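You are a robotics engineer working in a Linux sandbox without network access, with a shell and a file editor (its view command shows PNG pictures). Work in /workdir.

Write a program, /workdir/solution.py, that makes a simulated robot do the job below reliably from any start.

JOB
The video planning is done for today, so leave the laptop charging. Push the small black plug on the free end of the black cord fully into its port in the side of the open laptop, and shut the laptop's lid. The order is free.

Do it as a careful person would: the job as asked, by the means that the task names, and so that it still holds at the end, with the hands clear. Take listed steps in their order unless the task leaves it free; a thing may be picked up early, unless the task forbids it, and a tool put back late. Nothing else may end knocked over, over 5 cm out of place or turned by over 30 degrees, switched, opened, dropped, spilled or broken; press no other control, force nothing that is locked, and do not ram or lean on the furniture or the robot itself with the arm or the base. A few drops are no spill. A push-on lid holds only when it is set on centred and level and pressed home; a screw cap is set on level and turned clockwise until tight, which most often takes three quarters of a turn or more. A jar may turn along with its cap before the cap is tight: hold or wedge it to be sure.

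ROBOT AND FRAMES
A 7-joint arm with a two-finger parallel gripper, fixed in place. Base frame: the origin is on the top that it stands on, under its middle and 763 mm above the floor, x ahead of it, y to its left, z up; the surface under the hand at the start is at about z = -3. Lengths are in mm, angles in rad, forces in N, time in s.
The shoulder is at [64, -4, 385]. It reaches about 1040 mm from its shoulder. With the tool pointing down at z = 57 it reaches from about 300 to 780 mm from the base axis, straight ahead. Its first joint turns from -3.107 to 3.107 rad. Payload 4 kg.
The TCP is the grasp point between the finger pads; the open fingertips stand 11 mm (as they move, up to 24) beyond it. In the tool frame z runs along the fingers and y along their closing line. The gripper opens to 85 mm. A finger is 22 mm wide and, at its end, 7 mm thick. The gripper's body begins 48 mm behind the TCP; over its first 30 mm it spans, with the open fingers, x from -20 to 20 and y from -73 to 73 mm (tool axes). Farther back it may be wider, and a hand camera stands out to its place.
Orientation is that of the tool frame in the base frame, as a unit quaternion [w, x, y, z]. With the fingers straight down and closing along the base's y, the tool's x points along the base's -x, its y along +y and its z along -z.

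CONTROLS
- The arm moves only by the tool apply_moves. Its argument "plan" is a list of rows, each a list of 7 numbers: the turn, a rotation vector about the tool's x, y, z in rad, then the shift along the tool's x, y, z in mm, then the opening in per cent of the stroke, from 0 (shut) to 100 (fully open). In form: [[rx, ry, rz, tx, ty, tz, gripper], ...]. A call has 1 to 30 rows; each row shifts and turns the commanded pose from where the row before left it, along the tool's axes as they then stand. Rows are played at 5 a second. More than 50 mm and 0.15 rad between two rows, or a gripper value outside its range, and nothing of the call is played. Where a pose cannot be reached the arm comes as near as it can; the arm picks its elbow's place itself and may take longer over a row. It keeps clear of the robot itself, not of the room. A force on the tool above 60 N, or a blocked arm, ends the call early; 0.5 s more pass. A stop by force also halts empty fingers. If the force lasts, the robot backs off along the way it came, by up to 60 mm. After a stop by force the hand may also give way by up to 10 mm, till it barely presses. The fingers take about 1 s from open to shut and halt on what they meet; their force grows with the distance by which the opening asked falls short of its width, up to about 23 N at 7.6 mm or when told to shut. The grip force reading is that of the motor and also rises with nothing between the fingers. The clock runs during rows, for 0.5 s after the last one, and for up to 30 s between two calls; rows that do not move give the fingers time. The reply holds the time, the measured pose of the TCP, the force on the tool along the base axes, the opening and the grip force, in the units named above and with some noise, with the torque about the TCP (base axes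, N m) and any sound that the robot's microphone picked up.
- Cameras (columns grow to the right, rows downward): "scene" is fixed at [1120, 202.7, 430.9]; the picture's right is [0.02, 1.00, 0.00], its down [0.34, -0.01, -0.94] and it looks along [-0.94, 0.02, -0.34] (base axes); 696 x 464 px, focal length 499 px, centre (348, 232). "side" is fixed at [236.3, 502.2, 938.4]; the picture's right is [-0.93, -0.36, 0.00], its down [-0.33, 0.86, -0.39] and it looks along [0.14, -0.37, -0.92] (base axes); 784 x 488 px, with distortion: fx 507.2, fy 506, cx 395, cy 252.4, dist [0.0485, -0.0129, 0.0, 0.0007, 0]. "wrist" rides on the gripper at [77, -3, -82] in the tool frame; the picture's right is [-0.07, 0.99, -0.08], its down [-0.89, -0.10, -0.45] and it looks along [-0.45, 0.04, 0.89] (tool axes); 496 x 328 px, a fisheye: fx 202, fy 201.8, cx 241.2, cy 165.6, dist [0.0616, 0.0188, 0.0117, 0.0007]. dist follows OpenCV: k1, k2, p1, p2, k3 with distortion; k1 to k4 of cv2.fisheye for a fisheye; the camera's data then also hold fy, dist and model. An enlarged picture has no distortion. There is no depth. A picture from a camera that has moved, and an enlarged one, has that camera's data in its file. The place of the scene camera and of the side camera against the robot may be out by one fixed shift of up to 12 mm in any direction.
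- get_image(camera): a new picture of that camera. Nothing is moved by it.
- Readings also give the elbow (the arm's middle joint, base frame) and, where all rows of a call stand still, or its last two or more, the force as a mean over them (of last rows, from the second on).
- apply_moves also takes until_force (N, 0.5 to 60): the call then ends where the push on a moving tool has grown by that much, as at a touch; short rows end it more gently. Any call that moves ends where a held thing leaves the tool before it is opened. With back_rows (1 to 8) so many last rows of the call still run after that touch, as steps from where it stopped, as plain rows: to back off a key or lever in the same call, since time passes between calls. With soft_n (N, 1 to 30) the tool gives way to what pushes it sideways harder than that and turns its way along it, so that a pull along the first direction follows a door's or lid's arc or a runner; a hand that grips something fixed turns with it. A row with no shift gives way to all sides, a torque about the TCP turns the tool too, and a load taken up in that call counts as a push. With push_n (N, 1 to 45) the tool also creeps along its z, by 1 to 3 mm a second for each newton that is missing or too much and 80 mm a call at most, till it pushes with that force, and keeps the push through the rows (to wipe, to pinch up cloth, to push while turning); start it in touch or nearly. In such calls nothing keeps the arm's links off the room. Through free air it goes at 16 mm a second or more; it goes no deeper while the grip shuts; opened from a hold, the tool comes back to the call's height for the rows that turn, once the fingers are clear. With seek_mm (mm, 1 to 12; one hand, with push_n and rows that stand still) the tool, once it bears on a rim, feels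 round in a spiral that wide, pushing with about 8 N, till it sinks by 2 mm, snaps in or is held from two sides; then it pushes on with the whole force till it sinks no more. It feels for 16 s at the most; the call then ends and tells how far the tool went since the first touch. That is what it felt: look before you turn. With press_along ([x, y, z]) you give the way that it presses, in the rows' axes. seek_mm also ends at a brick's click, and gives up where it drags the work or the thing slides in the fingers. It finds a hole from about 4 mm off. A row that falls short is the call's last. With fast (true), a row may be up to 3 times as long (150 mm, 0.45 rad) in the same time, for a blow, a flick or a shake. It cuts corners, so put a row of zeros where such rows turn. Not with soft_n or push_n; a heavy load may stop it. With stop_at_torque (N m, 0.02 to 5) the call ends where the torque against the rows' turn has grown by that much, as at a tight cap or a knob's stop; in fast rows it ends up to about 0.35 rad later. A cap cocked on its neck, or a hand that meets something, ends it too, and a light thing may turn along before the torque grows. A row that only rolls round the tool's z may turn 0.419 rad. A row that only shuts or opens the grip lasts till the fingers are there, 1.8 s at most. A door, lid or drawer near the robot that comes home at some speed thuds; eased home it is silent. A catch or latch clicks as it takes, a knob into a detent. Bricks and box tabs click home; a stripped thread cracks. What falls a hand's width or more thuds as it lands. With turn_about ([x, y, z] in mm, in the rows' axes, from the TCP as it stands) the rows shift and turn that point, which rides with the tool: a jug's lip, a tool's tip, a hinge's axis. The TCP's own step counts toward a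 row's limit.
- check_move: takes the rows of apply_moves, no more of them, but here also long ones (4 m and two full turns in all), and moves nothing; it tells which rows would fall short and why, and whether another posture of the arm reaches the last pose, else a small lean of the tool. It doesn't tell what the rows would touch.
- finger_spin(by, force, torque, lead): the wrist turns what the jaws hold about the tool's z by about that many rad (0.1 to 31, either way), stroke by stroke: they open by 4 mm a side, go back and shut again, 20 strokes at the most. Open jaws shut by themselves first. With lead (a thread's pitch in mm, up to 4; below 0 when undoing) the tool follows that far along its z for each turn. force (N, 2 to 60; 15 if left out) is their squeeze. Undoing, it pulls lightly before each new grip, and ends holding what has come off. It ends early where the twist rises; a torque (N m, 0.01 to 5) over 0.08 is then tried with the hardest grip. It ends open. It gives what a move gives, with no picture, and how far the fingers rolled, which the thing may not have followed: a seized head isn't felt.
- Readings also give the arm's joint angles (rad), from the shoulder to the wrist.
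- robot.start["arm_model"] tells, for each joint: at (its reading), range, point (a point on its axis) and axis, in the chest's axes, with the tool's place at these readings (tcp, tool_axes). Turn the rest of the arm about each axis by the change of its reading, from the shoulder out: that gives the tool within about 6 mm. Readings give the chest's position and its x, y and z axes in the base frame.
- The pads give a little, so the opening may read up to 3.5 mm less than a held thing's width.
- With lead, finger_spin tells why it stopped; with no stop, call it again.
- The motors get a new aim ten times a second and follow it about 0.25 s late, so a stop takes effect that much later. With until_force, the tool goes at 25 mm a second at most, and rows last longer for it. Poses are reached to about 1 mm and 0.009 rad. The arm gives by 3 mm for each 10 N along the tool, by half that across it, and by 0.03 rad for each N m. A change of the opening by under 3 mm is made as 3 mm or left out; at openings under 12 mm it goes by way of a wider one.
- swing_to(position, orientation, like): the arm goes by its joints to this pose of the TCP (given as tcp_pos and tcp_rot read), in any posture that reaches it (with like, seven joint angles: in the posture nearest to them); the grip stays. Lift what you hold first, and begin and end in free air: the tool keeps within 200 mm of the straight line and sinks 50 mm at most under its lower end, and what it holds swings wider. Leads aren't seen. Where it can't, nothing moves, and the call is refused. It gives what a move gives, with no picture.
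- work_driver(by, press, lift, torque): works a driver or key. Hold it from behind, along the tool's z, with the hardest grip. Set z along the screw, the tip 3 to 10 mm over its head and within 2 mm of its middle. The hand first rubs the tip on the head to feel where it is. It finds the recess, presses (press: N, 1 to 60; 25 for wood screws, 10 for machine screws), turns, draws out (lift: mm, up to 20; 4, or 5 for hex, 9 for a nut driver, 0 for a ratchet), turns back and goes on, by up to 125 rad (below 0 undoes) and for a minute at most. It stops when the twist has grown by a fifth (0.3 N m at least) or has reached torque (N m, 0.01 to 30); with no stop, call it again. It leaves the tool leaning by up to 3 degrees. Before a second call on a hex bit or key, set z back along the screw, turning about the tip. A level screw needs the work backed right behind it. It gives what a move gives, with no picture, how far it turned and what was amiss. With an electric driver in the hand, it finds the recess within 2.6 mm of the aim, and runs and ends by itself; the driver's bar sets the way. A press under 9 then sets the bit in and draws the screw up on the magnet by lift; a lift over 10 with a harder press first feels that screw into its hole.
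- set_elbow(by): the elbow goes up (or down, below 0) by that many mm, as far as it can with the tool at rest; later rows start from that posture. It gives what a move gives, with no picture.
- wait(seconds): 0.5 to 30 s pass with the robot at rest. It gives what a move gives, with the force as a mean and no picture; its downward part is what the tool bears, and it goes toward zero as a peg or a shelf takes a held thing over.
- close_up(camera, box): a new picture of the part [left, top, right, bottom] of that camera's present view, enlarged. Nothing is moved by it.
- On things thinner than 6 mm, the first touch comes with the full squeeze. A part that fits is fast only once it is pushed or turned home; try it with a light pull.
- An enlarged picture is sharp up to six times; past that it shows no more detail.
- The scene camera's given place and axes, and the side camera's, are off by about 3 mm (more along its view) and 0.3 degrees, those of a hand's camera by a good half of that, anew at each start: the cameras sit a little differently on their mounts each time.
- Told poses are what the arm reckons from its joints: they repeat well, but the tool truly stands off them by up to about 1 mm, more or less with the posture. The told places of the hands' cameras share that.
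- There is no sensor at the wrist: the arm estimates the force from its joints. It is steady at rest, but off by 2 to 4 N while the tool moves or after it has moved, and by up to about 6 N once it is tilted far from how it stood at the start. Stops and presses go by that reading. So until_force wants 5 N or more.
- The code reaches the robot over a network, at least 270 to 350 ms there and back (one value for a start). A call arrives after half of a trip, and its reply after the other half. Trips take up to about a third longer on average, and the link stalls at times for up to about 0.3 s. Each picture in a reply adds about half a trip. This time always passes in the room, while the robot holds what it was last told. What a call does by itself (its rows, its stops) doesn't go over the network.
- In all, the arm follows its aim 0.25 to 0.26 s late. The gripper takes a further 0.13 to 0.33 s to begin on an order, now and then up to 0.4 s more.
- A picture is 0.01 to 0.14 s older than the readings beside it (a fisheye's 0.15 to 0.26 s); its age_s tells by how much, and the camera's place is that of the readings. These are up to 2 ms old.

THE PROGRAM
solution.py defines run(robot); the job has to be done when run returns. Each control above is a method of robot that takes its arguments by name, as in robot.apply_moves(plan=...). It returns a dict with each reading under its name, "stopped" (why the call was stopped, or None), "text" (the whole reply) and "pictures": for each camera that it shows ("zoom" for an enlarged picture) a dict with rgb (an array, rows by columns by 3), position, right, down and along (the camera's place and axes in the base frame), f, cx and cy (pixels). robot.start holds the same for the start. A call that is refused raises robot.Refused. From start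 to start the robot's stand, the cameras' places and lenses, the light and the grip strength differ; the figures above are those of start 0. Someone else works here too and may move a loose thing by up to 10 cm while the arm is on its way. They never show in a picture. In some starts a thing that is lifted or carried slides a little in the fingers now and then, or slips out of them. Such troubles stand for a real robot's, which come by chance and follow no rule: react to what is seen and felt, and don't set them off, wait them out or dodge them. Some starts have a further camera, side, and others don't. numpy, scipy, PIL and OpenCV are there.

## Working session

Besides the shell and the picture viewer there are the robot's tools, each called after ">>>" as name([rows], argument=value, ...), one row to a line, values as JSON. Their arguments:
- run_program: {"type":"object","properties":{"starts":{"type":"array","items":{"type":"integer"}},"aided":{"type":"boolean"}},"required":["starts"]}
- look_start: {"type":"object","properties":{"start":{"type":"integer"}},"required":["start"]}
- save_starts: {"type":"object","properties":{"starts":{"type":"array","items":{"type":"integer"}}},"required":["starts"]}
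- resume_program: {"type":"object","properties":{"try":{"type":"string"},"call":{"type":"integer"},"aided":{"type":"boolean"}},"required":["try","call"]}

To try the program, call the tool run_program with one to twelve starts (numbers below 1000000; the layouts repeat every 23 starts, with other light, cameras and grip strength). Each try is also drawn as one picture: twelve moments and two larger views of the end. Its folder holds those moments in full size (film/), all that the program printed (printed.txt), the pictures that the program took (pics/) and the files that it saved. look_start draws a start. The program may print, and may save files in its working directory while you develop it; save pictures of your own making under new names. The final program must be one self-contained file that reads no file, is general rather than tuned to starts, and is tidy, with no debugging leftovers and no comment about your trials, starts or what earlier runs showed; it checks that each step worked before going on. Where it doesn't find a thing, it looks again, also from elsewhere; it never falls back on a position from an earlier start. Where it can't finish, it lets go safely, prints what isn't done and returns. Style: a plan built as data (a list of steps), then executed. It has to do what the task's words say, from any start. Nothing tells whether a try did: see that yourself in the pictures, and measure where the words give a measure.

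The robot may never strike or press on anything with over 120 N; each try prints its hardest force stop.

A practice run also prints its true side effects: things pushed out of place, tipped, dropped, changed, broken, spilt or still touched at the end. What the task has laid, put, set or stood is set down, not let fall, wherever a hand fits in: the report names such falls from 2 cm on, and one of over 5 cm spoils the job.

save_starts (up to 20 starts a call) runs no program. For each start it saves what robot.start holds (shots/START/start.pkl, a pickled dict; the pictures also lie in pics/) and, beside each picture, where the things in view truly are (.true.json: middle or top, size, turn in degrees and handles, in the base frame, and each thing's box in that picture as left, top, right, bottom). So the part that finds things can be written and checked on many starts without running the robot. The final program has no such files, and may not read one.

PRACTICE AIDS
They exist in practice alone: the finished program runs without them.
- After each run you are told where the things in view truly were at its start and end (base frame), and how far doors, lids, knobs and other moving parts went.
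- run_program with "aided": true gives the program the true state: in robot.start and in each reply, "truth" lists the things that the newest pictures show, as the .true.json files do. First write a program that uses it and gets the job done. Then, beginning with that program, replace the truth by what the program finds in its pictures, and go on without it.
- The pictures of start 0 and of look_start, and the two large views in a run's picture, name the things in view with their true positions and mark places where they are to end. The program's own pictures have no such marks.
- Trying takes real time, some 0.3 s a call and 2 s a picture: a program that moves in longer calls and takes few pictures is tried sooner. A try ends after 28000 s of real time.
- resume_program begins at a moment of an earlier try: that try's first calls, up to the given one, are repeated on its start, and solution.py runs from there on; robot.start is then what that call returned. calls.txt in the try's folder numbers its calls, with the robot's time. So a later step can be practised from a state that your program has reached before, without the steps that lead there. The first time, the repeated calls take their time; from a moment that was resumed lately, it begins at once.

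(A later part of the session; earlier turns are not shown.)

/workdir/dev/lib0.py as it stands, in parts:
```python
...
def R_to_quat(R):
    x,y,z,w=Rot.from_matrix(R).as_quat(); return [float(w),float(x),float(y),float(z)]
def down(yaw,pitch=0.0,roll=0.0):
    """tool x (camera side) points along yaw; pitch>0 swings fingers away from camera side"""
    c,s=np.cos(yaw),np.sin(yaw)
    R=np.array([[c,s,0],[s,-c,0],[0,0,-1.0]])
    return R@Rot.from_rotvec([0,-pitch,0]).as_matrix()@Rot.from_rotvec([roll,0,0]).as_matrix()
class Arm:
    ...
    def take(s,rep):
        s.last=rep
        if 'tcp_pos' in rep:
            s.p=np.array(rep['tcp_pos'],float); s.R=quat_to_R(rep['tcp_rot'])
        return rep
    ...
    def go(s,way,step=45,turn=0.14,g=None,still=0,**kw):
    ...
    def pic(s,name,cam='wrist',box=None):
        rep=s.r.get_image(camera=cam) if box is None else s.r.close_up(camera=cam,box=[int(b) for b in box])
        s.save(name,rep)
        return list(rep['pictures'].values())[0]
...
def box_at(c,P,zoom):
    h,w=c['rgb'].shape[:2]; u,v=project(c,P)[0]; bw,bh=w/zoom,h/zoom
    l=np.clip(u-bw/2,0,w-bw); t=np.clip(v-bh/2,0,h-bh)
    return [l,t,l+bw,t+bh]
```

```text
truly, at the end (base frame, mm): charging plug middle [526.0, 316.0, 6.0], turned 98.0 degrees; laptop lid middle [370.0, 236.0, 15.0], turned to -0.0 degrees (shut 0.0, open 127.0); m key middle [396.0, 255.0, 11.0], slid to -0.0 (shut 0.0, open 1.0); comma key middle [415.0, 258.0, 11.0], slid to -0.0 (shut 0.0, open 1.0); n key middle [378.0, 253.0, 11.0], slid to -0.0 (shut 0.0, open 1.0); right alt key middle [420.0, 240.0, 11.0], slid to -0.0 (shut 0.0, open 1.0); k key middle [403.0, 275.0, 11.0], slid to -0.0 (shut 0.0, open 1.0); j key middle [385.0, 273.0, 11.0], slid to -0.0 (shut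 0.0, open 1.0); l key middle [422.0, 277.0, 11.0], slid to -0.0 (shut 0.0, open 1.0); full stop key middle [434.0, 260.0, 11.0], slid to -0.0 (shut 0.0, open 1.0); h key middle [366.0, 270.0, 11.0], slid to -0.0 (shut 0.0, open 1.0); b key middle [359.0, 251.0, 11.0], slid to -0.0 (shut 0.0, open 1.0); delete key middle [441.0, 243.0, 11.0], slid to -0.0 (shut 0.0, open 1.0); i key middle [396.0, 293.0, 11.0], slid to -0.0 (shut 0.0, open 1.0); space key middle [361.0, 232.0, 11.0], slid to -0.0 (shut 0.0, open 1.0); u key middle [378.0, 290.0, 11.0], slid to -0.0 (shut 0.0, open 1.0)
truly, parts that move: laptop lid turns from 0 (shut) to 127 (open) degrees: 121.2 at the start, -0 to 121.5 on the way, -0 at the end; trackpad slides from 0 (shut) to 1 (open) mm: -0 at the start, -0 to -0 on the way, -0 at the end; right alt key slides from 0 (shut) to 1 (open) mm: -0 at the start, -0 to -0 on the way, -0 at the end; space key slides from 0 (shut) to 1 (open) mm: -0 at the start, -0 to -0 on the way, -0 at the end; delete key slides from 0 (shut) to 1 (open) mm: -0 at the start, -0 to -0 on the way, -0 at the end; left arrow key slides from 0 (shut) to 1 (open) mm: -0 at the start, -0 to -0 on the way, -0 at the end; m key slides from 0 (shut) to 1 (open) mm: -0 at the start, -0 to -0 on the way, -0 at the end; n key slides from 0 (shut) to 1 (open) mm: -0 at the start, -0 to -0 on the way, -0 at the end
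['snap', np.float64(11.4), ' it sank and bears again, or is held from ', 'click', None, np.float64(17.999999999999996)]

start 12: the program ran to its end; ended at 78 s after 50 calls; force stops 0; side effects: none; picture: runs/007_start12/film.png
truly, at the start (base frame, mm): charging plug middle [627.0, 328.0, 3.0], turned 109.0 degrees; laptop lid middle [364.0, 417.0, 89.0], turned to 127.4 degrees (shut 0.0, open 127.0); sealed hardener bottle middle [334.0, -11.0, 73.0], turned -31.0 degrees; sealed hardener bottle middle [611.0, 66.0, 73.0], turned 78.0 degrees
truly, at the end (base frame, mm): charging plug middle [527.0, 304.0, 4.0], turned 91.0 degrees; laptop lid middle [363.0, 243.0, 14.0], turned to -0.0 degrees (shut 0.0, open 127.0); comma key middle [410.0, 260.0, 9.0], slid to -0.0 (shut 0.0, open 1.0); m key middle [391.0, 260.0, 9.0], slid to -0.0 (shut 0.0, open 1.0); right alt key middle [412.0, 242.0, 9.0], slid to -0.0 (shut 0.0, open 1.0); k key middle [400.0, 278.0, 9.0], slid to -0.0 (shut 0.0, open 1.0); full stop key middle [429.0, 260.0, 9.0], slid to -0.0 (shut 0.0, open 1.0); n key middle [372.0, 260.0, 9.0], slid to -0.0 (shut 0.0, open 1.0); l key middle [419.0, 279.0, 9.0], slid to -0.0 (shut 0.0, open 1.0); j key middle [381.0, 278.0, 9.0], slid to -0.0 (shut 0.0, open 1.0); delete key middle [434.0, 242.0, 9.0], slid to -0.0 (shut 0.0, open 1.0); i key middle [395.0, 297.0, 9.0], slid to -0.0 (shut 0.0, open 1.0); semicolon key middle [438.0, 279.0, 9.0], slid to -0.0 (shut 0.0, open 1.0); h key middle [362.0, 278.0, 9.0], slid to -0.0 (shut 0.0, open 1.0); slash key middle [448.0, 260.0, 9.0], slid to -0.0 (shut 0.0, open 1.0); space key middle [353.0, 241.0, 9.0], slid to -0.0 (shut 0.0, open 1.0)
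truly, parts that move: laptop lid turns from 0 (shut) to 127 (open) degrees: 127.4 at the start, -0 to 127.4 on the way, -0 at the end; m key slides from 0 (shut) to 1 (open) mm: -0 at the start, -0 to -0 on the way, -0 at the end; comma key slides from 0 (shut) to 1 (open) mm: -0 at the start, -0 to -0 on the way, -0 at the end; right alt key slides from 0 (shut) to 1 (open) mm: -0 at the start, -0 to -0 on the way, -0 at the end; n key slides from 0 (shut) to 1 (open) mm: -0 at the start, -0 to -0 on the way, -0 at the end; k key slides from 0 (shut) to 1 (open) mm: -0 at the start, -0 to -0 on the way, -0 at the end; j key slides from 0 (shut) to 1 (open) mm: -0 at the start, -0 to -0 on the way, -0 at the end; full stop key slides from 0 (shut) to 1 (open) mm: -0 at the start, -0 to -0 on the way, -0 at the end
['snap', np.float64(11.5), ' it sank and bears again, or is held from ', 'click', None, np.float64(18.3)]
```

```bash
cd /workdir
for s in 1 3; do echo == $s; sed -n '/^table/,$p' runs/007_start$s/log.txt | cut -c1-230; done; for s in 2 4 5 6 7 8 9 10 11 12; do grep -h -e ^rel runs/007_start$s/log.txt | awk '{printf "%.1f %.1f %.1f | ",$2,$3,$4}'; done
```

```text
== 1
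table 13.6 [-9.0, 1.0]
go [636.6 258.   15.6] at [636.5 258.1  15.9] F [-1.3, 2.1, 0.2] w 30.0 None
go [636.6 258.   15.6] at [636.6 258.1  15.6] F [-1.3, 2.1, 0.2] w 10.8 None
[([634.0, 261.0, -4.0], 56.0, 90), ([532.0, 250.0, -2.0], 84.0, 90), ([394.0, 380.0, 82.0], 127.4, None)] [-3.74227314 -0.83977096 19.61173568]
go [636.6 258.   40.6] at [636.5 257.5  40.7] F [-1.0, -0.2, 0.1] w 10.8 None
go [576.7 245.   40.6] at [576.3 244.7  40.3] F [0.3, 1.7, -0.5] w 10.8 None
[([573.0, 245.0, 19.0], 84.0, 91), ([532.0, 250.0, -2.0], 84.0, 90), ([394.0, 380.0, 82.0], 127.4, None)] [-3.39122796  0.18957669 21.28693575]
go [569.8 245.8  17.6] at [569.2 245.3  17.2] F [0.8, 1.0, 1.5] w 10.8 None
go [568.3 246.5  18. ] at [568.5 245.8  17.3] F [0.2, 1.4, 1.3] w 10.8 None
[([565.0, 246.0, -4.0], 84.0, 91), ([532.0, 250.0, -2.0], 84.0, 90), ([394.0, 380.0, 82.0], 127.4, None)] [-3.57883152  0.31812837 21.28545887]
go [563.4 247.1  18. ] at [563.5 246.6  17.4] F [-0.2, 0.2, 0.0] w 10.8 None
[([560.0, 247.0, -4.0], 84.0, 91), ([532.0, 250.0, -2.0], 84.0, 90), ([394.0, 380.0, 82.0], 127.4, None)]
go [563.4 247.1  18. ] at [484.  255.5  19.2] F [1.1, 0.0, 0.8] w 10.8 None
seek snap 52.2 [([481.0, 256.0, -2.0], 83.0, 89), ([467.0, 258.0, -2.0], 82.0, 90), ([335.0, 392.0, 82.0], 127.4, None)] [-3.96638043 -0.07419919 21.0464325 ]
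go [563.4 247.1  18. ] at [483.5 255.6  18.9] F [-0.4, 0.7, 0.7] w 29.2 None
go [563.4 247.1  68. ] at [481.1 255.1  69. ] F [-0.1, -0.1, 1.3] w 29.7 None
go [471.9 254.9  76.6] at [389.1 263.7  73.1] F [1.1, -0.5, -0.8] w 29.2 None
go [379.2 482.4 280.4] at [289.1 493.2 271.7] F [0.2, -0.2, 1.3] w 0.0 None
go [379.2 482.4 170.4] at [293.9 493.1 161.7] F [-0.1, 1.0, 1.3] w 0.0 None
go [328.4 147.3  44. ] at [257.8 244.2 190.4] F [-0.1, 2.0, 0.5] w 10.5 stopped in row 26: the force on the tool passed its limit at 71 N (the readings are from after the stop); the commanded pose is now the measured one
go [257.8 244.2 165.4] at [257.5 246.5 166.6] F [-0.5, 3.2, 3.3] w 0.0 None
go [400. 250. 370.] at [401.5 247.7 368.5] F [0.0, 0.6, -1.5] w 85.3 None
['snap', np.float64(9.7), None, None, None, np.float64(153.0)]
== 3
table 17.6 [-6.0, 4.0]
go [584.  333.3  19.6] at [584.2 332.9  19.7] F [0.4, -0.9, 0.0] w 30.1 None
go [584.  333.3  19.6] at [584.1 333.1  19.5] F [0.4, -0.9, 0.0] w 11.2 None
[([581.0, 336.0, -1.0], 44.0, 90), ([465.0, 319.0, 0.0], 91.0, 90), ([312.0, 429.0, 85.0], 127.4, None)] [-4.33956631  0.247575   20.47869309]
go [584.  333.3  44.6] at [583.3 332.8  44.6] F [0.5, -0.4, -0.7] w 10.8 None
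go [510.  319.9  44.5] at [509.8 320.   44.4] F [1.5, -0.9, -0.4] w 11.2 None
[([505.0, 320.0, 24.0], 91.0, 90), ([465.0, 319.0, 0.0], 91.0, 90), ([312.0, 429.0, 85.0], 127.4, None)] [-4.75857869 -0.07646863 20.40955858]
go [503.  319.8  21.5] at [502.5 319.5  20.8] F [0.4, -0.7, -0.2] w 10.8 None
go [501.5 320.   22.2] at [501.5 320.6  21.7] F [0.8, -0.6, 0.0] w 10.8 None
[([497.0, 320.0, 1.0], 91.0, 90), ([465.0, 319.0, 0.0], 91.0, 90), ([312.0, 429.0, 85.0], 127.4, None)] [-4.50795861  0.53694429 20.7       ]
go [496.5 319.9  22.2] at [496.9 320.2  21.9] F [-0.6, 0.2, 0.9] w 10.8 None
[([492.0, 320.0, 2.0], 91.0, 90), ([465.0, 319.0, 0.0], 91.0, 90), ([312.0, 429.0, 85.0], 127.4, None)]
go [496.5 319.9  22.2] at [439.8 318.8  22.8] F [7.2, -1.1, 3.4] w 10.8 None
seek snap 53.5 [([437.0, 319.0, 2.0], 90.0, 85), ([423.0, 319.0, 0.0], 89.0, 90), ([273.0, 434.0, 85.0], 127.4, None)] [-4.74102515 -0.06104099 20.44600094]
go [496.5 319.9  22.2] at [439.8 318.8  22.8] F [1.2, -0.9, 0.6] w 29.4 None
go [496.5 319.9  72.2] at [430.3 318.6  70.4] F [-0.3, -0.2, -0.4] w 29.4 None
go [401.3 321.5  74.1] at [335.5 321.8  63.8] F [0.6, 0.1, -0.3] w 29.4 None
151.5 -45.5 -4.0 | 150.9 -45.6 -4.0 | 151.0 -45.0 -4.0 | 150.7 -45.5 -4.0 | 151.0 -45.0 -4.0 | 151.6 -45.2 -4.0 | 150.7 -45.5 -4.0 | 151.3 -46.1 -4.0 | 151.3 -46.1 -4.0 | 150.6 -45.5 -4.0 | 
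```

View /workdir/runs/007_start1/film.png

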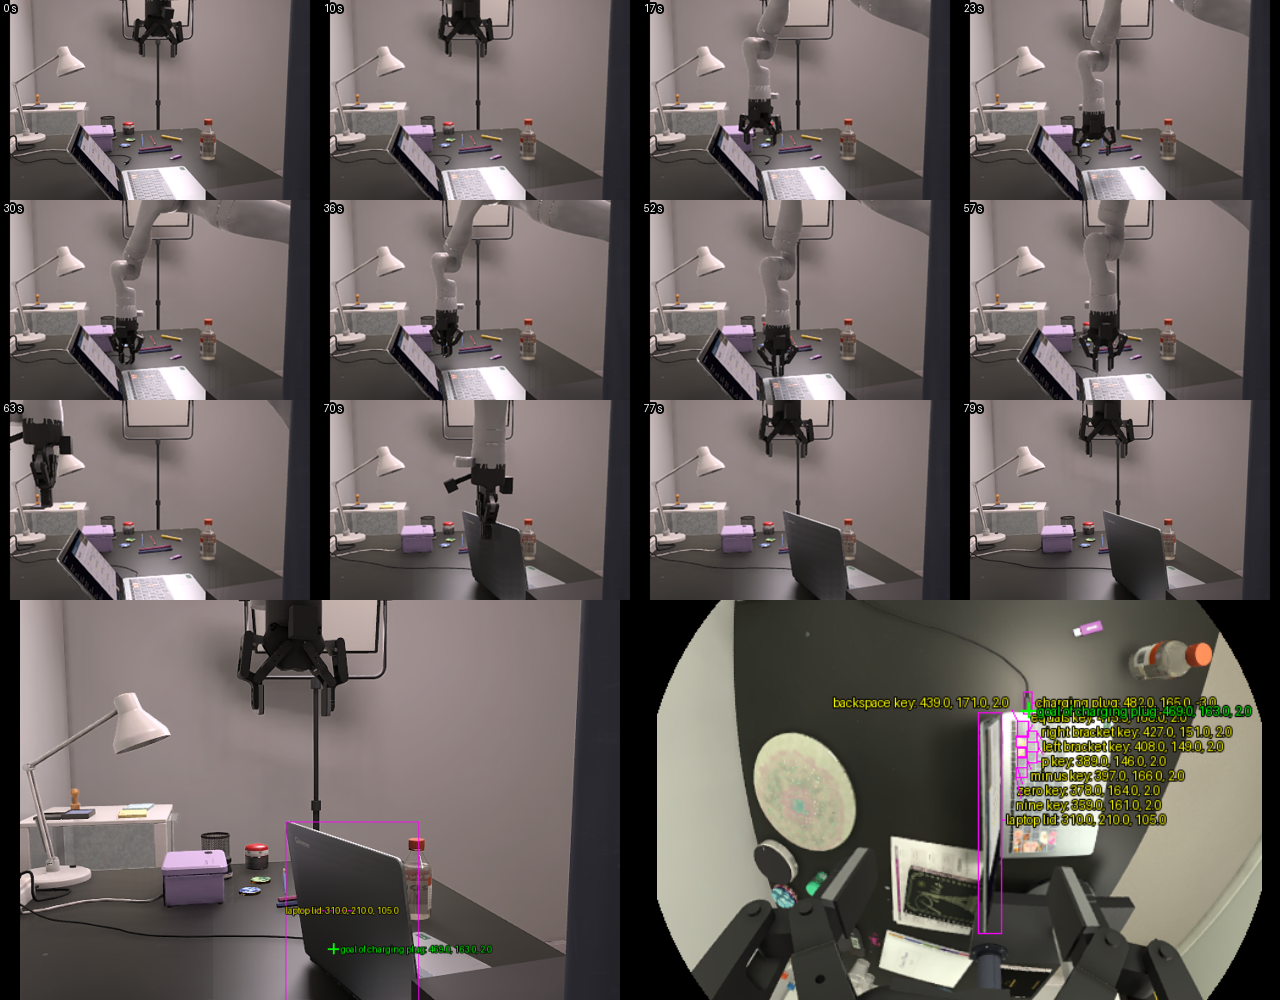

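```bash
cd /workdir; sed -n 30,37p runs/007_start1/calls.txt | tr '\n' ';'
cat > dev/e6.py <<'E'
import builtins
LOG=open('log.txt','w')
def print(*a): builtins.print(*a,file=LOG,flush=True)
T={}
def tr(rep):
    for t in rep['truth']: T[t['name']]=t
    return T['charging plug']['centre'],T['laptop lid']['pivot'],T['laptop lid']['now']
up=np.array([0,0,1.])
def run(robot):
    A=Arm(robot); A.g=0; tr(robot.start)
    ly=np.radians(-6.3); R=down(ly); ax=R[:,0]; back=np.cross(up,ax)
    A.cp=np.array([563.4,247.1,18.]); A.cR=R; p0=A.cp-ax*2
    loc=lambda: np.round(np.array([ax,back,up])@(A.p+A.R@[-27,0,21]-p0-R@[-27,0,21]),1)
    for dz in [0,1,2,3,4]:
        for dy in [-1,0,1,2]:
            A.go([(p0+back*dy+up*dz,R)],still=1); a=loc()
            rep=A.go([(A.cp-ax*6,R)],step=1,still=2)
            print(dy,dz,a,loc(),np.round(rep['mean force'],1),rep.get('heard'),tr(rep)[1])
            A.go([(A.cp+ax*7,R)],step=4)
    A.go([(p0+back*0.5+up*2,R)],still=1)
    for k in range(20):
        rep=A.go([(A.cp-ax*1.3,R)],still=2); print(k,loc(),np.round(rep['mean force'],1),rep.get('heard'),tr(rep))
    A.go([],g=35,still=1); A.go([(A.cp+up*50,R)])
    lid=T['laptop lid']; piv=np.array(lid['pivot']); a0=lid['now']; R=down(ly+np.pi/2)
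    at=lambda a,r: piv+r*(-back*np.cos(np.radians(a))+up*np.sin(np.radians(a)))
    A.go([(A.cp+up*220,down(ly)),(at(a0,212)+back*35+up*110,R)],g=0)
    A.go([(at(a0,212)+back*35,R)])
    for a in [a0,124,121,118,115,110,105,100,95,90,85,80,70,60,50,40]:
        rep=A.go([(at(a,212)+back*16 if a>=90 else at(a,187)+(back*np.sin(np.radians(a))+up*np.cos(np.radians(a)))*5+back*11+up*24,R)],step=8,still=2)
        print(a,np.round(rep['mean force'],1),tr(rep)[1:])
        if np.linalg.norm(T['laptop lid']['pivot']-piv)>40: break
E
cat dev/lib0.py dev/e6.py > solution.py
```

```text
30 38.1 s close_up;31 40.0 s apply_moves;32 41.2 s apply_moves;33 41.6 s close_up;34 43.0 s apply_moves;35 52.2 s apply_moves;36 52.5 s close_up;37 54.1 s apply_moves;
```

>>> resume_program(try="runs/007_start1", call=34, aided=true)

```text
start 1: the program ran to its end; ended at 211 s after 101 calls; force stops 0; side effects: none; picture: runs/008_start1/film.png
truly, at the start (base frame, mm): charging plug middle [633.0, 260.0, -4.0], turned 56.0 degrees; laptop lid middle [394.0, 380.0, 82.0], turned to 127.4 degrees (shut 0.0, open 127.0); delete key middle [446.0, 198.0, 2.0], slid to -0.0 (shut 0.0, open 1.0); left arrow key middle [464.0, 196.0, 2.0], slid to -0.0 (shut 0.0, open 1.0); full stop key middle [443.0, 217.0, 2.0], slid to -0.0 (shut 0.0, open 1.0); slash key middle [462.0, 214.0, 2.0], slid to -0.0 (shut 0.0, open 1.0); right alt key middle [424.0, 200.0, 2.0], slid to -0.0 (shut 0.0, open 1.0); comma key middle [424.0, 219.0, 2.0], slid to -0.0 (shut 0.0, open 1.0); semicolon key middle [454.0, 234.0, 2.0], slid to -0.0 (shut 0.0, open 1.0); up arrow key middle [484.0, 198.0, 2.0], slid to -0.0 (shut 0.0, open 1.0); down arrow key middle [483.0, 189.0,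 2.0], slid to -0.0 (shut 0.0, open 1.0); l key middle [436.0, 236.0, 2.0], slid to -0.0 (shut 0.0, open 1.0); quote key middle [473.0, 232.0, 2.0], slid to -0.0 (shut 0.0, open 1.0); right shift key middle [492.0, 211.0, 2.0], slid to -0.0 (shut 0.0, open 1.0); m key middle [405.0, 221.0, 2.0], slid to -0.0 (shut 0.0, open 1.0); k key middle [417.0, 238.0, 2.0], slid to -0.0 (shut 0.0, open 1.0)
truly, at the end (base frame, mm): charging plug middle [530.0, 227.0, -3.0], turned 84.0 degrees; laptop lid middle [376.0, 358.0, 83.0], turned to 126.9 degrees (shut 0.0, open 127.0); space key middle [346.0, 186.0, 2.0], slid to -0.0 (shut 0.0, open 1.0); n key middle [367.0, 202.0, 2.0], slid to -0.0 (shut 0.0, open 1.0); b key middle [348.0, 204.0, 2.0], slid to -0.0 (shut 0.0, open 1.0); m key middle [386.0, 200.0, 2.0], slid to -0.0 (shut 0.0, open 1.0); v key middle [330.0, 206.0, 2.0], slid to -0.0 (shut 0.0, open 1.0); h key middle [360.0, 221.0, 2.0], slid to -0.0 (shut 0.0, open 1.0); j key middle [379.0, 219.0, 2.0], slid to -0.0 (shut 0.0, open 1.0); g key middle [341.0, 223.0, 2.0], slid to -0.0 (shut 0.0, open 1.0); laptop middle [356.0, 189.0, -3.0], turned -7.0 degrees; comma key middle [405.0, 198.0, 2.0], slid to -0.0 (shut 0.0, open 1.0); right alt key middle [405.0, 179.0, 2.0], slid to -0.0 (shut 0.0, open 1.0); k key middle [398.0, 217.0, 2.0], slid to -0.0 (shut 0.0, open 1.0); c key middle [311.0, 208.0, 2.0], slid to -0.0 (shut 0.0, open 1.0); f key middle [322.0, 226.0, 2.0], slid to -0.0 (shut 0.0, open 1.0)
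truly, parts that move: laptop lid turns from 0 (shut) to 127 (open) degrees: 127.4 at the start, 126.8 to 127.4 on the way, 126.9 at the end; delete key slides from 0 (shut) to 1 (open) mm: -0 at the start, -0 to -0 on the way, -0 at the end; left arrow key slides from 0 (shut) to 1 (open) mm: -0 at the start, -0 to -0 on the way, -0 at the end; full stop key slides from 0 (shut) to 1 (open) mm: -0 at the start, -0 to -0 on the way, -0 at the end; slash key slides from 0 (shut) to 1 (open) mm: -0 at the start, -0 to -0 on the way, -0 at the end; right alt key slides from 0 (shut) to 1 (open) mm: -0 at the start, -0 to -0 on the way, -0 at the end; comma key slides from 0 (shut) to 1 (open) mm: -0 at the start, -0 to -0 on the way, -0 at the end; semicolon key slides from 0 (shut) to 1 (open) mm: -0 at the start, -0 to -0 on the way, -0 at the end
```

```bash
cd /workdir; cat runs/008_start1/log.txt
```

```text
-1 0 [-0.  -0.9 -0.7] [-5.7 -0.5  0. ] [ 1.3  3.  -0. ] None [387.0, 312.0, 2.0]
0 0 [-0.4 -0.5 -0.6] [-5.4 -0.3 -0. ] [ 0.9 -0.1  0.7] None [387.0, 312.0, 2.0]
1 0 [ 0.3  1.1 -0.4] [-5.3 -0.3 -0.1] [ 1.1 -1.9  2.2] None [387.0, 312.0, 2.0]
2 0 [-0.1  2.1 -0.9] [-2.5  1.4  0.5] [ 5.4 -0.7  2.1] None [386.0, 312.0, 2.0]
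-1 1 [ 0.2 -1.2  0.2] [-5.4 -1.4 -0. ] [ 0.8 -1.2  1.4] None [386.0, 312.0, 2.0]
0 1 [0.3 0.1 0.4] [-2.7 -0.4  1. ] [ 4.6 -0.7 -0.4] None [386.0, 312.0, 2.0]
1 1 [-0.1  1.   0.8] [-3.2  0.3  0.9] [3.7 1.  1.3] None [386.0, 312.0, 2.0]
2 1 [0.  2.5 0.4] [-3.3  1.5  1.2] [ 3.   0.1 -0.4] None [386.0, 312.0, 2.0]
-1 2 [-0.1 -1.3  1.6] [-5.6 -1.6  1.4] [-0.4 -0.3  0.6] None [386.0, 312.0, 2.0]
0 2 [-0.2 -0.3  1.4] [-3.3 -0.3  2.1] [ 3.8  0.2 -0.9] None [385.0, 312.0, 2.0]
1 2 [-0.   0.8  1. ] [-3.2  0.9  1.7] [ 3.2 -1.  -2.3] None [385.0, 312.0, 2.0]
2 2 [0.2 2.2 1.9] [-3.6  1.5  2. ] [ 5.2 -1.5 -0.5] None [385.0, 312.0, 2.0]
-1 3 [ 0.1 -1.2  2.4] [-6.1 -1.2  1.6] [ 0.8  0.2 -4.6] None [385.0, 312.0, 2.0]
0 3 [-0.   0.1  2.2] [-6.1 -0.9  1.4] [-0.4 -0.1 -2. ] None [385.0, 312.0, 2.0]
1 3 [0.2 1.  2.1] [-5.4  0.7  1.6] [ 1.3  1.3 -2.3] None [385.0, 313.0, 2.0]
2 3 [-0.2  2.5  2.6] [-6.3  1.4  1.3] [0.2 1.2 0.7] None [385.0, 314.0, 2.0]
-1 4 [ 0.4 -1.3  3.4] [-3.6 -1.4  3.9] [ 3.2  1.1 -1.9] None [385.0, 314.0, 2.0]
0 4 [-0.2  0.   3.4] [-3.5  0.   4.1] [ 3.5  0.9 -1.1] None [385.0, 314.0, 2.0]
1 4 [0.  1.1 3.9] [-3.7  0.9  3.6] [ 2.2 -0.1 -1.1] None [385.0, 314.0, 2.0]
2 4 [0.  2.1 3.3] [-3.6  2.1  3.8] [ 2.  -1.  -0.7] None [385.0, 314.0, 2.0]
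0 [-1.2  0.7  2. ] [-1.2 -0.1 -0.9] None ([557.0, 248.0, -3.0], [385.0, 314.0, 2.0], 127.4)
1 [-2.5  0.8  1.4] [-1.2 -0.1 -0.7] None ([555.0, 249.0, -3.0], [385.0, 314.0, 2.0], 127.4)
2 [-3.4  0.   1.4] [-0.3  0.1 -1.1] None ([554.0, 248.0, -3.0], [385.0, 314.0, 2.0], 127.4)
3 [-3.4  0.1  1.3] [ 2.2 -0.4 -1.6] None ([554.0, 248.0, -3.0], [385.0, 314.0, 2.0], 127.4)
4 [-3.5  0.1  1.6] [ 3.7 -0.8 -1.9] None ([554.0, 248.0, -2.0], [385.0, 314.0, 2.0], 127.4)
5 [-4.5 -0.2  2.4] [ 4.1 -0.  -1.3] None ([553.0, 248.0, -2.0], [384.0, 314.0, 2.0], 127.4)
6 [-4.5 -0.2  2.4] [ 4.7 -0.7 -1.2] None ([553.0, 248.0, -2.0], [384.0, 314.0, 2.0], 127.4)
7 [-5.7 -0.3  3.1] [ 5.5 -0.4 -1. ] None ([552.0, 248.0, -1.0], [383.0, 314.0, 2.0], 127.4)
8 [-12.3   0.1   1.3] [ 2.5 -0.3 -1. ] None ([546.0, 249.0, -3.0], [379.0, 314.0, 2.0], 127.4)
9 [-12.6  -0.    1.4] [-0.7 -0.9 -1.8] None ([545.0, 249.0, -3.0], [379.0, 314.0, 2.0], 127.4)
10 [-14.    0.1   1.4] [-0.4 -0.8 -1.5] None ([544.0, 249.0, -3.0], [379.0, 314.0, 2.0], 127.4)
11 [-15.2   0.1   1.4] [ 0.2 -0.7 -1.7] None ([543.0, 249.0, -3.0], [379.0, 314.0, 2.0], 127.4)
12 [-17.2   0.5   1.5] [ 0.6  0.2 -1.1] None ([541.0, 250.0, -3.0], [378.0, 315.0, 2.0], 127.4)
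13 [-17.7   0.5   1.5] [ 1.   0.3 -0.9] None ([540.0, 250.0, -3.0], [378.0, 315.0, 2.0], 127.4)
14 [-20.    0.2   1.6] [ 0.7 -0.  -1.1] None ([538.0, 250.0, -3.0], [376.0, 315.0, 2.0], 127.4)
15 [-20.3   0.3   1.5] [ 1.4 -0.2 -1.4] None ([538.0, 250.0, -3.0], [375.0, 315.0, 2.0], 127.4)
16 [-22.2   0.4   1.6] [ 1.5 -0.8 -1. ] None ([536.0, 251.0, -3.0], [374.0, 316.0, 2.0], 127.4)
17 [-22.7   0.7   1.6] [ 1.9 -0.8 -1. ] None ([535.0, 251.0, -3.0], [373.0, 316.0, 2.0], 127.4)
18 [-24.8   0.3   1.5] [ 1.6 -0.5 -1.1] None ([533.0, 251.0, -3.0], [371.0, 316.0, 2.0], 127.4)
19 [-25.3   0.3   1.5] [ 2.2 -0.7 -1.1] None ([533.0, 251.0, -3.0], [371.0, 316.0, 2.0], 127.4)
127.4 [ 1.   0.7 -0.6] ([371.0, 316.0, 2.0], 127.4)
124 [2.2 0.4 0.2] ([370.0, 308.0, 2.0], 127.1)
121 [-0.1  1.5 -0.9] ([369.0, 298.0, 2.0], 126.9)
118 [-1.2  0.6  1.7] ([368.0, 292.0, 2.0], 126.8)
115 [-2.   0.7  0.8] ([368.0, 291.0, 2.0], 126.9)
110 [-1.4  0.4  0.4] ([368.0, 291.0, 2.0], 126.9)
105 [ 0.8  0.8 -0.2] ([368.0, 291.0, 2.0], 126.9)
100 [-0.4  0.9  0.8] ([368.0, 291.0, 2.0], 126.9)
95 [0.2 1.8 1.4] ([368.0, 291.0, 2.0], 126.9)
90 [-0.9  2.3 -1.1] ([368.0, 291.0, 2.0], 126.9)
85 [0.  0.4 0.2] ([368.0, 291.0, 2.0], 126.9)
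80 [-0.9  2.3  0.3] ([368.0, 291.0, 2.0], 126.9)
70 [-0.6  1.4  0.8] ([368.0, 291.0, 2.0], 126.9)
60 [-1.   0.9 -0.1] ([368.0, 291.0, 2.0], 126.9)
50 [2.1 0.5 0.4] ([368.0, 291.0, 2.0], 126.9)
40 [-0.1  0.8 -0.8] ([368.0, 291.0, 2.0], 126.9)
```

```bash
cd /workdir; python3 - <<'E'
s=open('dev/e6.py').read()
i=s.index('    for dz in'); j=s.index('    for k in range(20)')
s=s[:i]+"    A.go([(p0-back*15+up*0,R)],still=1)\n"+s[j:]
s=s.replace("range(20)","range(16)").replace("print(k,loc(),","print(k,loc(),np.round(A.p-A.cp,1),").replace("rep.get('heard'),tr(rep))","tr(rep)[1])")
s=s.replace("    A.go([],g=35,still=1)","    A.go([(p0+ax*25-up*2,R)]);A.go([],g=35,still=1)")
s=s.replace("print(a,np.round(","print(a,np.round(A.p-A.cp,1),np.round(").replace("95,90,85,80,70,60,50,40","90,80,60")
open('dev/e7.py','w').write(s)
E
cat dev/lib0.py dev/e7.py > solution.py
```

```text
(no output)
```

>>> resume_program(try="runs/007_start1", call=34, aided=true)

```text
start 1: the program ran to its end; ended at 99 s after 33 calls; force stops 0; side effects: none; picture: runs/009_start1/film.png
truly, at the start (base frame, mm): charging plug middle [633.0, 260.0, -4.0], turned 56.0 degrees; laptop lid middle [394.0, 380.0, 82.0], turned to 127.4 degrees (shut 0.0, open 127.0); delete key middle [446.0, 198.0, 2.0], slid to -0.0 (shut 0.0, open 1.0); left arrow key middle [464.0, 196.0, 2.0], slid to -0.0 (shut 0.0, open 1.0); full stop key middle [443.0, 217.0, 2.0], slid to -0.0 (shut 0.0, open 1.0); slash key middle [462.0, 214.0, 2.0], slid to -0.0 (shut 0.0, open 1.0); right alt key middle [424.0, 200.0, 2.0], slid to -0.0 (shut 0.0, open 1.0); comma key middle [424.0, 219.0, 2.0], slid to -0.0 (shut 0.0, open 1.0); semicolon key middle [454.0, 234.0, 2.0], slid to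 -0.0 (shut 0.0, open 1.0); up arrow key middle [484.0, 198.0, 2.0], slid to -0.0 (shut 0.0, open 1.0); down arrow key middle [483.0, 189.0, 2.0], slid to -0.0 (shut 0.0, open 1.0); l key middle [436.0, 236.0, 2.0], slid to -0.0 (shut 0.0, open 1.0); quote key middle [473.0, 232.0, 2.0], slid to -0.0 (shut 0.0, open 1.0); right shift key middle [492.0, 211.0, 2.0], slid to -0.0 (shut 0.0, open 1.0); m key middle [405.0, 221.0, 2.0], slid to -0.0 (shut 0.0, open 1.0); k key middle [417.0, 238.0, 2.0], slid to -0.0 (shut 0.0, open 1.0)
truly, at the end (base frame, mm): charging plug middle [584.0, 244.0, -4.0], turned 82.0 degrees; laptop lid middle [378.0, 356.0, 82.0], turned to 127.0 degrees (shut 0.0, open 127.0); y key middle [356.0, 238.0, 2.0], slid to -0.0 (shut 0.0, open 1.0); u key middle [375.0, 236.0, 2.0], slid to -0.0 (shut 0.0, open 1.0); seven key middle [368.0, 255.0, 2.0], slid to -0.0 (shut 0.0, open 1.0); h key middle [358.0, 219.0, 2.0], slid to -0.0 (shut 0.0, open 1.0); j key middle [377.0, 217.0, 2.0], slid to -0.0 (shut 0.0, open 1.0); six key middle [349.0, 258.0, 2.0], slid to -0.0 (shut 0.0, open 1.0); t key middle [337.0, 241.0, 2.0], slid to -0.0 (shut 0.0, open 1.0); eight key middle [387.0, 253.0, 2.0], slid to -0.0 (shut 0.0, open 1.0); g key middle [340.0, 222.0, 2.0], slid to -0.0 (shut 0.0, open 1.0); i key middle [394.0, 233.0, 2.0], slid to -0.0 (shut 0.0, open 1.0); backup key middle [361.0, 270.0, 2.0], slid to -0.0 (shut 0.0, open 1.0); eject key middle [380.0, 268.0, 2.0], slid to -0.0 (shut 0.0, open 1.0); n key middle [365.0, 200.0, 2.0], slid to -0.0 (shut 0.0, open 1.0); b key middle [347.0, 202.0, 2.0], slid to -0.0 (shut 0.0, open 1.0)
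truly, parts that move: laptop lid turns from 0 (shut) to 127 (open) degrees: 127.4 at the start, 127 to 127.4 on the way, 127 at the end; delete key slides from 0 (shut) to 1 (open) mm: -0 at the start, -0 to -0 on the way, -0 at the end; left arrow key slides from 0 (shut) to 1 (open) mm: -0 at the start, -0 to -0 on the way, -0 at the end; full stop key slides from 0 (shut) to 1 (open) mm: -0 at the start, -0 to -0 on the way, -0 at the end; slash key slides from 0 (shut) to 1 (open) mm: -0 at the start, -0 to -0 on the way, -0 at the end; right alt key slides from 0 (shut) to 1 (open) mm: -0 at the start, -0 to -0 on the way, -0 at the end; comma key slides from 0 (shut) to 1 (open) mm: -0 at the start, -0 to -0 on the way, -0 at the end; semicolon key slides from 0 (shut) to 1 (open) mm: -0 at the start, -0 to -0 on the way, -0 at the end
```

```bash
cd /workdir; cat runs/009_start1/log.txt
```

```text
0 [ -1.  -14.8  -0.9] [ 0.2  0.  -0.8] [ 0.6  1.6 -0.9] [387.0, 312.0, 2.0]
1 [ -2.3 -14.5  -1.2] [ 0.2  0.3 -1.1] [ 0.3  1.5 -0.2] [387.0, 312.0, 2.0]
2 [ -3.3 -15.5  -1.2] [ 0.4 -0.6 -1. ] [ 1.1  1.4 -0.9] [387.0, 312.0, 2.0]
3 [ -3.3 -15.5  -1.1] [ 1.6 -0.8 -0.8] [ 4.   0.8 -1.6] [387.0, 312.0, 2.0]
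4 [ -3.4 -15.4  -0.8] [ 2.8 -0.8 -0.5] [ 5.5  0.9 -2.1] [387.0, 312.0, 2.0]
5 [ -4.  -15.8  -0. ] [ 3.4 -1.4  0.3] [ 6.   1.3 -1.8] [386.0, 312.0, 2.0]
6 [ -4.9 -15.9   0.4] [ 3.8 -1.5  0.7] [ 6.7  0.1 -0.9] [385.0, 312.0, 2.0]
7 [ -5.7 -16.1   0.8] [ 4.3 -1.8  1.2] [7.2 0.2 0. ] [385.0, 313.0, 2.0]
8 [ -5.9 -16.    0.8] [ 5.3 -1.8  1.2] [ 8.2 -0.4  0. ] [384.0, 313.0, 2.0]
9 [ -7.9 -16.1   1.5] [ 4.8 -1.8  1.7] [ 7.8 -0.7  0.2] [383.0, 313.0, 2.0]
10 [-13.8 -14.7  -0.4] [ 0.5  0.1 -0.5] [ 2.8  0.1 -0.3] [377.0, 314.0, 2.0]
11 [-15.4 -15.3  -0.1] [ 0.2 -0.4 -0.2] [ 2.7  0.3 -0.1] [376.0, 315.0, 2.0]
12 [-17.1 -14.3  -0.5] [-0.1  0.5 -0.6] [2. 0. 0.] [375.0, 315.0, 2.0]
13 [-17.5 -14.4  -0.7] [ 0.7  0.4 -0.7] [ 2.2 -0.3  0.1] [374.0, 315.0, 2.0]
14 [-19.6 -15.   -0.6] [-0.1 -0.1 -0.7] [ 2.  -0.1  0. ] [372.0, 316.0, 2.0]
15 [-20.1 -15.   -0.8] [ 0.7 -0.2 -0.8] [ 2.4 -0.2 -0.2] [372.0, 316.0, 2.0]
127.4 [-0.2 -0.4 -0. ] [-0.6  0.7 -0.2] ([372.0, 316.0, 2.0], 127.4)
124 [-0.1  0.2 -0.3] [-1.1  1.5 -0.3] ([370.0, 307.0, 2.0], 127.2)
121 [ 0.3 -0.8 -0.2] [-0.7  1.6  0.6] ([369.0, 297.0, 2.0], 127.1)
118 [ 0.4  0.1 -0.3] [0.  2.  2.7] ([368.0, 291.0, 2.0], 127.0)
115 [ 0.5 -0.6 -0.6] [-0.7  2.6  0.2] ([368.0, 289.0, 2.0], 127.0)
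110 [-0.1 -0.4 -0.3] [0.1 1.9 1.3] ([368.0, 289.0, 2.0], 127.0)
105 [ 0.  -0.4  0.1] [0.7 0.9 0.5] ([368.0, 289.0, 2.0], 127.0)
100 [-0.2  0.1 -0.5] [ 0.6  1.7 -0.2] ([368.0, 289.0, 2.0], 127.0)
90 [-0.4 -0.7 -0.7] [-2.2 -0.1 -2.5] ([368.0, 289.0, 2.0], 127.0)
80 [ 0.  -1.1 -0.8] [ 0.2  1.2 -0.3] ([368.0, 289.0, 2.0], 127.0)
60 [-0.2 -0.7 -1. ] [-0.4  0.1 -0.1] ([368.0, 289.0, 2.0], 127.0)
```

```bash
cd /workdir; cat > dev/e8.py <<'E'
import builtins
LOG=open('log.txt','w')
def print(*a): builtins.print(*a,file=LOG,flush=True)
T={}
def tr(rep):
    for t in rep['truth']: T[t['name']]=t
    return T['laptop lid']['pivot'],T['laptop lid']['now']
up=np.array([0,0,1.])
def lap():
    lid=T['laptop lid']; piv=np.array(lid['pivot']); ax=-np.array(lid['axis']); ax/=np.linalg.norm(ax); return piv,ax,np.cross(up,ax),np.arctan2(ax[1],ax[0])
def run(robot):
    A=Arm(robot); tr(robot.start)
    rep=A.take(robot.swing_to(position=[400,250,370],orientation=R_to_quat(down(0)),like=[0.6, 0.4, 0, 1.4, 0, 1.3, -0.4]))
    A.cp,A.cR=np.array([400,250,370.]),down(0)
    for rnd in range(2):
        piv,ax,back,ly=lap(); R=down(ly); p=piv+ax*(152+11+3)-back*80+up*17
        A.go([(p+ax*40+up*60,R),(p+ax*40+up*20,R)],g=100,still=1); c=A.pic('a%d'%rnd); A.pic('z%d'%rnd,box=box_at(c,p-ax*14-up*21,5))
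        A.go([],g=0,still=1);A.go([(p,R)]); out=[]
        for k in range(12):
            rep=A.go([(A.cp-ax*2.5,R)],still=1); out.append('%.1f/%.0f'%((A.p-A.cp)@ax,(piv-tr(rep)[0])@ax))
        print('deflect/slid',*out)
        piv,ax,back,ly=lap(); q=piv+ax*110-back*170+up*30
        A.go([(A.cp+ax*10,R),(A.cp+ax*10+up*40,R),(q+up*25,R),(q,R)]); rep=A.go([(q-up*11,R)],step=3,still=5); print(rep['contact_force'],T.get('laptop'))
        A.go([(q+up*60,R)])
E
cat dev/lib0.py dev/e8.py > solution.py
```

```text
(no output)
```

>>> run_program(starts=[1,3,4], aided=true)

```text
start 1: the program ran to its end; ended at 65 s after 41 calls; force stops 0; side effects: laptop was pushed out of place; picture: runs/010_start1/film.png
truly, at the start (base frame, mm): charging plug middle [633.0, 260.0, -4.0], turned 56.0 degrees; laptop lid middle [394.0, 380.0, 82.0], turned to 127.4 degrees (shut 0.0, open 127.0); delete key middle [446.0, 198.0, 2.0], slid to -0.0 (shut 0.0, open 1.0); left arrow key middle [464.0, 196.0, 2.0], slid to -0.0 (shut 0.0, open 1.0); full stop key middle [443.0, 217.0, 2.0], slid to -0.0 (shut 0.0, open 1.0); slash key middle [462.0, 214.0, 2.0], slid to -0.0 (shut 0.0, open 1.0); right alt key middle [424.0, 200.0, 2.0], slid to -0.0 (shut 0.0, open 1.0); comma key middle [424.0, 219.0, 2.0], slid to -0.0 (shut 0.0, open 1.0); semicolon key middle [454.0, 234.0, 2.0], slid to -0.0 (shut 0.0, open 1.0); up arrow key middle [484.0, 198.0, 2.0], slid to -0.0 (shut 0.0, open 1.0); down arrow key middle [483.0, 189.0, 2.0], slid to -0.0 (shut 0.0, open 1.0); l key middle [436.0, 236.0, 2.0], slid to -0.0 (shut 0.0, open 1.0); quote key middle [473.0, 232.0, 2.0], slid to -0.0 (shut 0.0, open 1.0); right shift key middle [492.0, 211.0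, 2.0], slid to -0.0 (shut 0.0, open 1.0); m key middle [405.0, 221.0, 2.0], slid to -0.0 (shut 0.0, open 1.0); k key middle [417.0, 238.0, 2.0], slid to -0.0 (shut 0.0, open 1.0)
truly, at the end (base frame, mm): charging plug middle [633.0, 260.0, -4.0], turned 56.0 degrees; laptop charging port middle [484.0, 252.0, -2.0], turned 78.0 degrees; laptop lid middle [359.0, 393.0, 82.0], turned to 127.4 degrees (shut 0.0, open 127.0); down arrow key middle [429.0, 195.0, 2.0], slid to -0.0 (shut 0.0, open 1.0); right arrow key middle [449.0, 196.0, 2.0], slid to -0.0 (shut 0.0, open 1.0); left arrow key middle [412.0, 204.0, 2.0], slid to -0.0 (shut 0.0, open 1.0); up arrow key middle [431.0, 204.0, 2.0], slid to -0.0 (shut 0.0, open 1.0); delete key middle [393.0, 207.0, 2.0], slid to -0.0 (shut 0.0, open 1.0); right shift key middle [441.0, 216.0, 2.0], slid to -0.0 (shut 0.0, open 1.0); slash key middle [411.0, 223.0, 2.0], slid to -0.0 (shut 0.0, open 1.0); right alt key middle [372.0, 212.0, 2.0], slid to -0.0 (shut 0.0, open 1.0); full stop key middle [392.0, 226.0, 2.0], slid to -0.0 (shut 0.0, open 1.0); enter key middle [450.0, 233.0, 2.0], slid to -0.0 (shut 0.0, open 1.0); quote key middle [424.0, 239.0, 2.0], slid to -0.0 (shut 0.0, open 1.0); comma key middle [374.0, 230.0, 2.0], slid to -0.0 (shut 0.0, open 1.0); semicolon key middle [405.0, 243.0, 2.0], slid to -0.0 (shut 0.0, open 1.0)
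truly, parts that move: laptop lid turns from 0 (shut) to 127 (open) degrees: 127.4 at the start, 127.4 to 127.4 on the way, 127.4 at the end; delete key slides from 0 (shut) to 1 (open) mm: -0 at the start, -0 to -0 on the way, -0 at the end; left arrow key slides from 0 (shut) to 1 (open) mm: -0 at the start, -0 to -0 on the way, -0 at the end; full stop key slides from 0 (shut) to 1 (open) mm: -0 at the start, -0 to -0 on the way, -0 at the end; slash key slides from 0 (shut) to 1 (open) mm: -0 at the start, -0 to -0 on the way, -0 at the end; right alt key slides from 0 (shut) to 1 (open) mm: -0 at the start, -0 to -0 on the way, -0 at the end; comma key slides from 0 (shut) to 1 (open) mm: -0 at the start, -0 to -0 on the way, -0 at the end; semicolon key slides from 0 (shut) to 1 (open) mm: -0 at the start, -0 to -0 on the way, -0 at the end

start 3: the program ran to its end; ended at 65 s after 41 calls; force stops 0; side effects: none; picture: runs/010_start3/film.png
truly, at the start (base frame, mm): charging plug middle [581.0, 336.0, -1.0], turned 45.0 degrees; laptop lid middle [312.0, 429.0, 85.0], turned to 127.4 degrees (shut 0.0, open 127.0); sealed hardener bottle middle [460.0, 13.0, 69.0], turned -96.0 degrees; lid middle [674.0, 176.0, 0.0], turned 19.0 degrees; usb stick middle [609.0, 246.0, -2.0], turned 17.0 degrees; lid middle [722.0, 181.0, 0.0], turned -1.0 degrees; right arrow key middle [444.0, 257.0, 5.0], slid to -0.0 (shut 0.0, open 1.0); felt pen middle [656.0, 234.0, -1.0], turned 19.0 degrees; down arrow key middle [425.0, 252.0, 5.0], slid to -0.0 (shut 0.0, open 1.0); up arrow key middle [425.0, 261.0, 5.0], slid to -0.0 (shut 0.0, open 1.0); left arrow key middle [406.0, 256.0, 5.0], slid to -0.0 (shut 0.0, open 1.0)
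truly, at the end (base frame, mm): charging plug middle [581.0, 336.0, -1.0], turned 45.0 degrees; laptop charging port middle [421.0, 314.0, 0.0], turned 86.0 degrees; laptop lid middle [280.0, 439.0, 85.0], turned to 127.4 degrees (shut 0.0, open 127.0); down arrow key middle [375.0, 252.0, 5.0], slid to -0.0 (shut 0.0, open 1.0); right arrow key middle [394.0, 254.0, 5.0], slid to -0.0 (shut 0.0, open 1.0); left arrow key middle [356.0, 257.0, 5.0], slid to -0.0 (shut 0.0, open 1.0); up arrow key middle [375.0, 260.0, 5.0], slid to -0.0 (shut 0.0, open 1.0); delete key middle [337.0, 259.0, 5.0], slid to -0.0 (shut 0.0, open 1.0); right shift key middle [383.0, 274.0, 5.0], slid to -0.0 (shut 0.0, open 1.0); slash key middle [353.0, 276.0, 5.0], slid to -0.0 (shut 0.0, open 1.0); right alt key middle [316.0, 261.0, 5.0], slid to -0.0 (shut 0.0, open 1.0); full stop key middle [334.0, 278.0, 5.0], slid to -0.0 (shut 0.0, open 1.0); enter key middle [390.0, 292.0, 5.0], slid to -0.0 (shut 0.0, open 1.0); quote key middle [364.0, 294.0, 5.0], slid to -0.0 (shut 0.0, open 1.0); comma key middle [315.0, 279.0, 5.0], slid to -0.0 (shut 0.0, open 1.0); semicolon key middle [345.0, 295.0, 5.0], slid to -0.0 (shut 0.0, open 1.0)
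truly, parts that move: laptop lid turns from 0 (shut) to 127 (open) degrees: 127.4 at the start, 127.4 to 127.4 on the way, 127.4 at the end; right arrow key slides from 0 (shut) to 1 (open) mm: -0 at the start, -0 to -0 on the way, -0 at the end; down arrow key slides from 0 (shut) to 1 (open) mm: -0 at the start, -0 to -0 on the way, -0 at the end; up arrow key slides from 0 (shut) to 1 (open) mm: -0 at the start, -0 to -0 on the way, -0 at the end; left arrow key slides from 0 (shut) to 1 (open) mm: -0 at the start, -0 to -0 on the way, -0 at the end; delete key slides from 0 (shut) to 1 (open) mm: -0 at the start, -0 to -0 on the way, -0 at the end; slash key slides from 0 (shut) to 1 (open) mm: -0 at the start, -0 to -0 on the way, -0 at the end; full stop key slides from 0 (shut) to 1 (open) mm: -0 at the start, -0 to -0 on the way, -0 at the end

start 4: the program ran to its end; ended at 65 s after 41 calls; force stops 0; side effects: none; picture: runs/010_start4/film.png
truly, at the start (base frame, mm): charging plug middle [547.0, 328.0, 3.0], turned 72.0 degrees; laptop lid middle [302.0, 426.0, 89.0], turned to 127.4 degrees (shut 0.0, open 127.0); lid middle [347.0, -4.0, 141.0], turned 66.0 degrees; sealed hardener bottle middle [577.0, 40.0, 73.0], turned 30.0 degrees; resin bottle middle [347.0, -4.0, 72.0], turned 66.0 degrees
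truly, at the end (base frame, mm): charging plug middle [547.0, 328.0, 3.0], turned 72.0 degrees; laptop charging port middle [422.0, 318.0, 4.0], turned 91.0 degrees; laptop lid middle [269.0, 428.0, 89.0], turned to 127.4 degrees (shut 0.0, open 127.0); down arrow key middle [381.0, 251.0, 9.0], slid to -0.0 (shut 0.0, open 1.0); right arrow key middle [400.0, 255.0, 9.0], slid to -0.0 (shut 0.0, open 1.0); left arrow key middle [362.0, 255.0, 9.0], slid to -0.0 (shut 0.0, open 1.0); up arrow key middle [381.0, 259.0, 9.0], slid to -0.0 (shut 0.0, open 1.0); delete key middle [343.0, 254.0, 9.0], slid to -0.0 (shut 0.0, open 1.0); right shift key middle [388.0, 274.0, 9.0], slid to -0.0 (shut 0.0, open 1.0); slash key middle [357.0, 273.0, 9.0], slid to -0.0 (shut 0.0, open 1.0); right alt key middle [322.0, 254.0, 9.0], slid to -0.0 (shut 0.0, open 1.0); full stop key middle [338.0, 273.0, 9.0], slid to -0.0 (shut 0.0, open 1.0); enter key middle [392.0, 292.0, 9.0], slid to -0.0 (shut 0.0, open 1.0); quote key middle [366.0, 292.0, 9.0], slid to -0.0 (shut 0.0, open 1.0); comma key middle [319.0, 272.0, 9.0], slid to -0.0 (shut 0.0, open 1.0); semicolon key middle [347.0, 291.0, 9.0], slid to -0.0 (shut 0.0, open 1.0)
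truly, parts that move: laptop lid turns from 0 (shut) to 127 (open) degrees: 127.4 at the start, 127.4 to 127.4 on the way, 127.4 at the end; left arrow key slides from 0 (shut) to 1 (open) mm: -0 at the start, -0 to -0 on the way, -0 at the end; down arrow key slides from 0 (shut) to 1 (open) mm: -0 at the start, -0 to -0 on the way, -0 at the end; delete key slides from 0 (shut) to 1 (open) mm: -0 at the start, -0 to -0 on the way, -0 at the end; up arrow key slides from 0 (shut) to 1 (open) mm: -0 at the start, -0 to -0 on the way, -0 at the end; slash key slides from 0 (shut) to 1 (open) mm: -0 at the start, -0 to -0 on the way, -0 at the end; full stop key slides from 0 (shut) to 1 (open) mm: -0 at the start, -0 to -0 on the way, -0 at the end; right shift key slides from 0 (shut) to 1 (open) mm: -0 at the start, -0 to -0 on the way, -0 at the end
```

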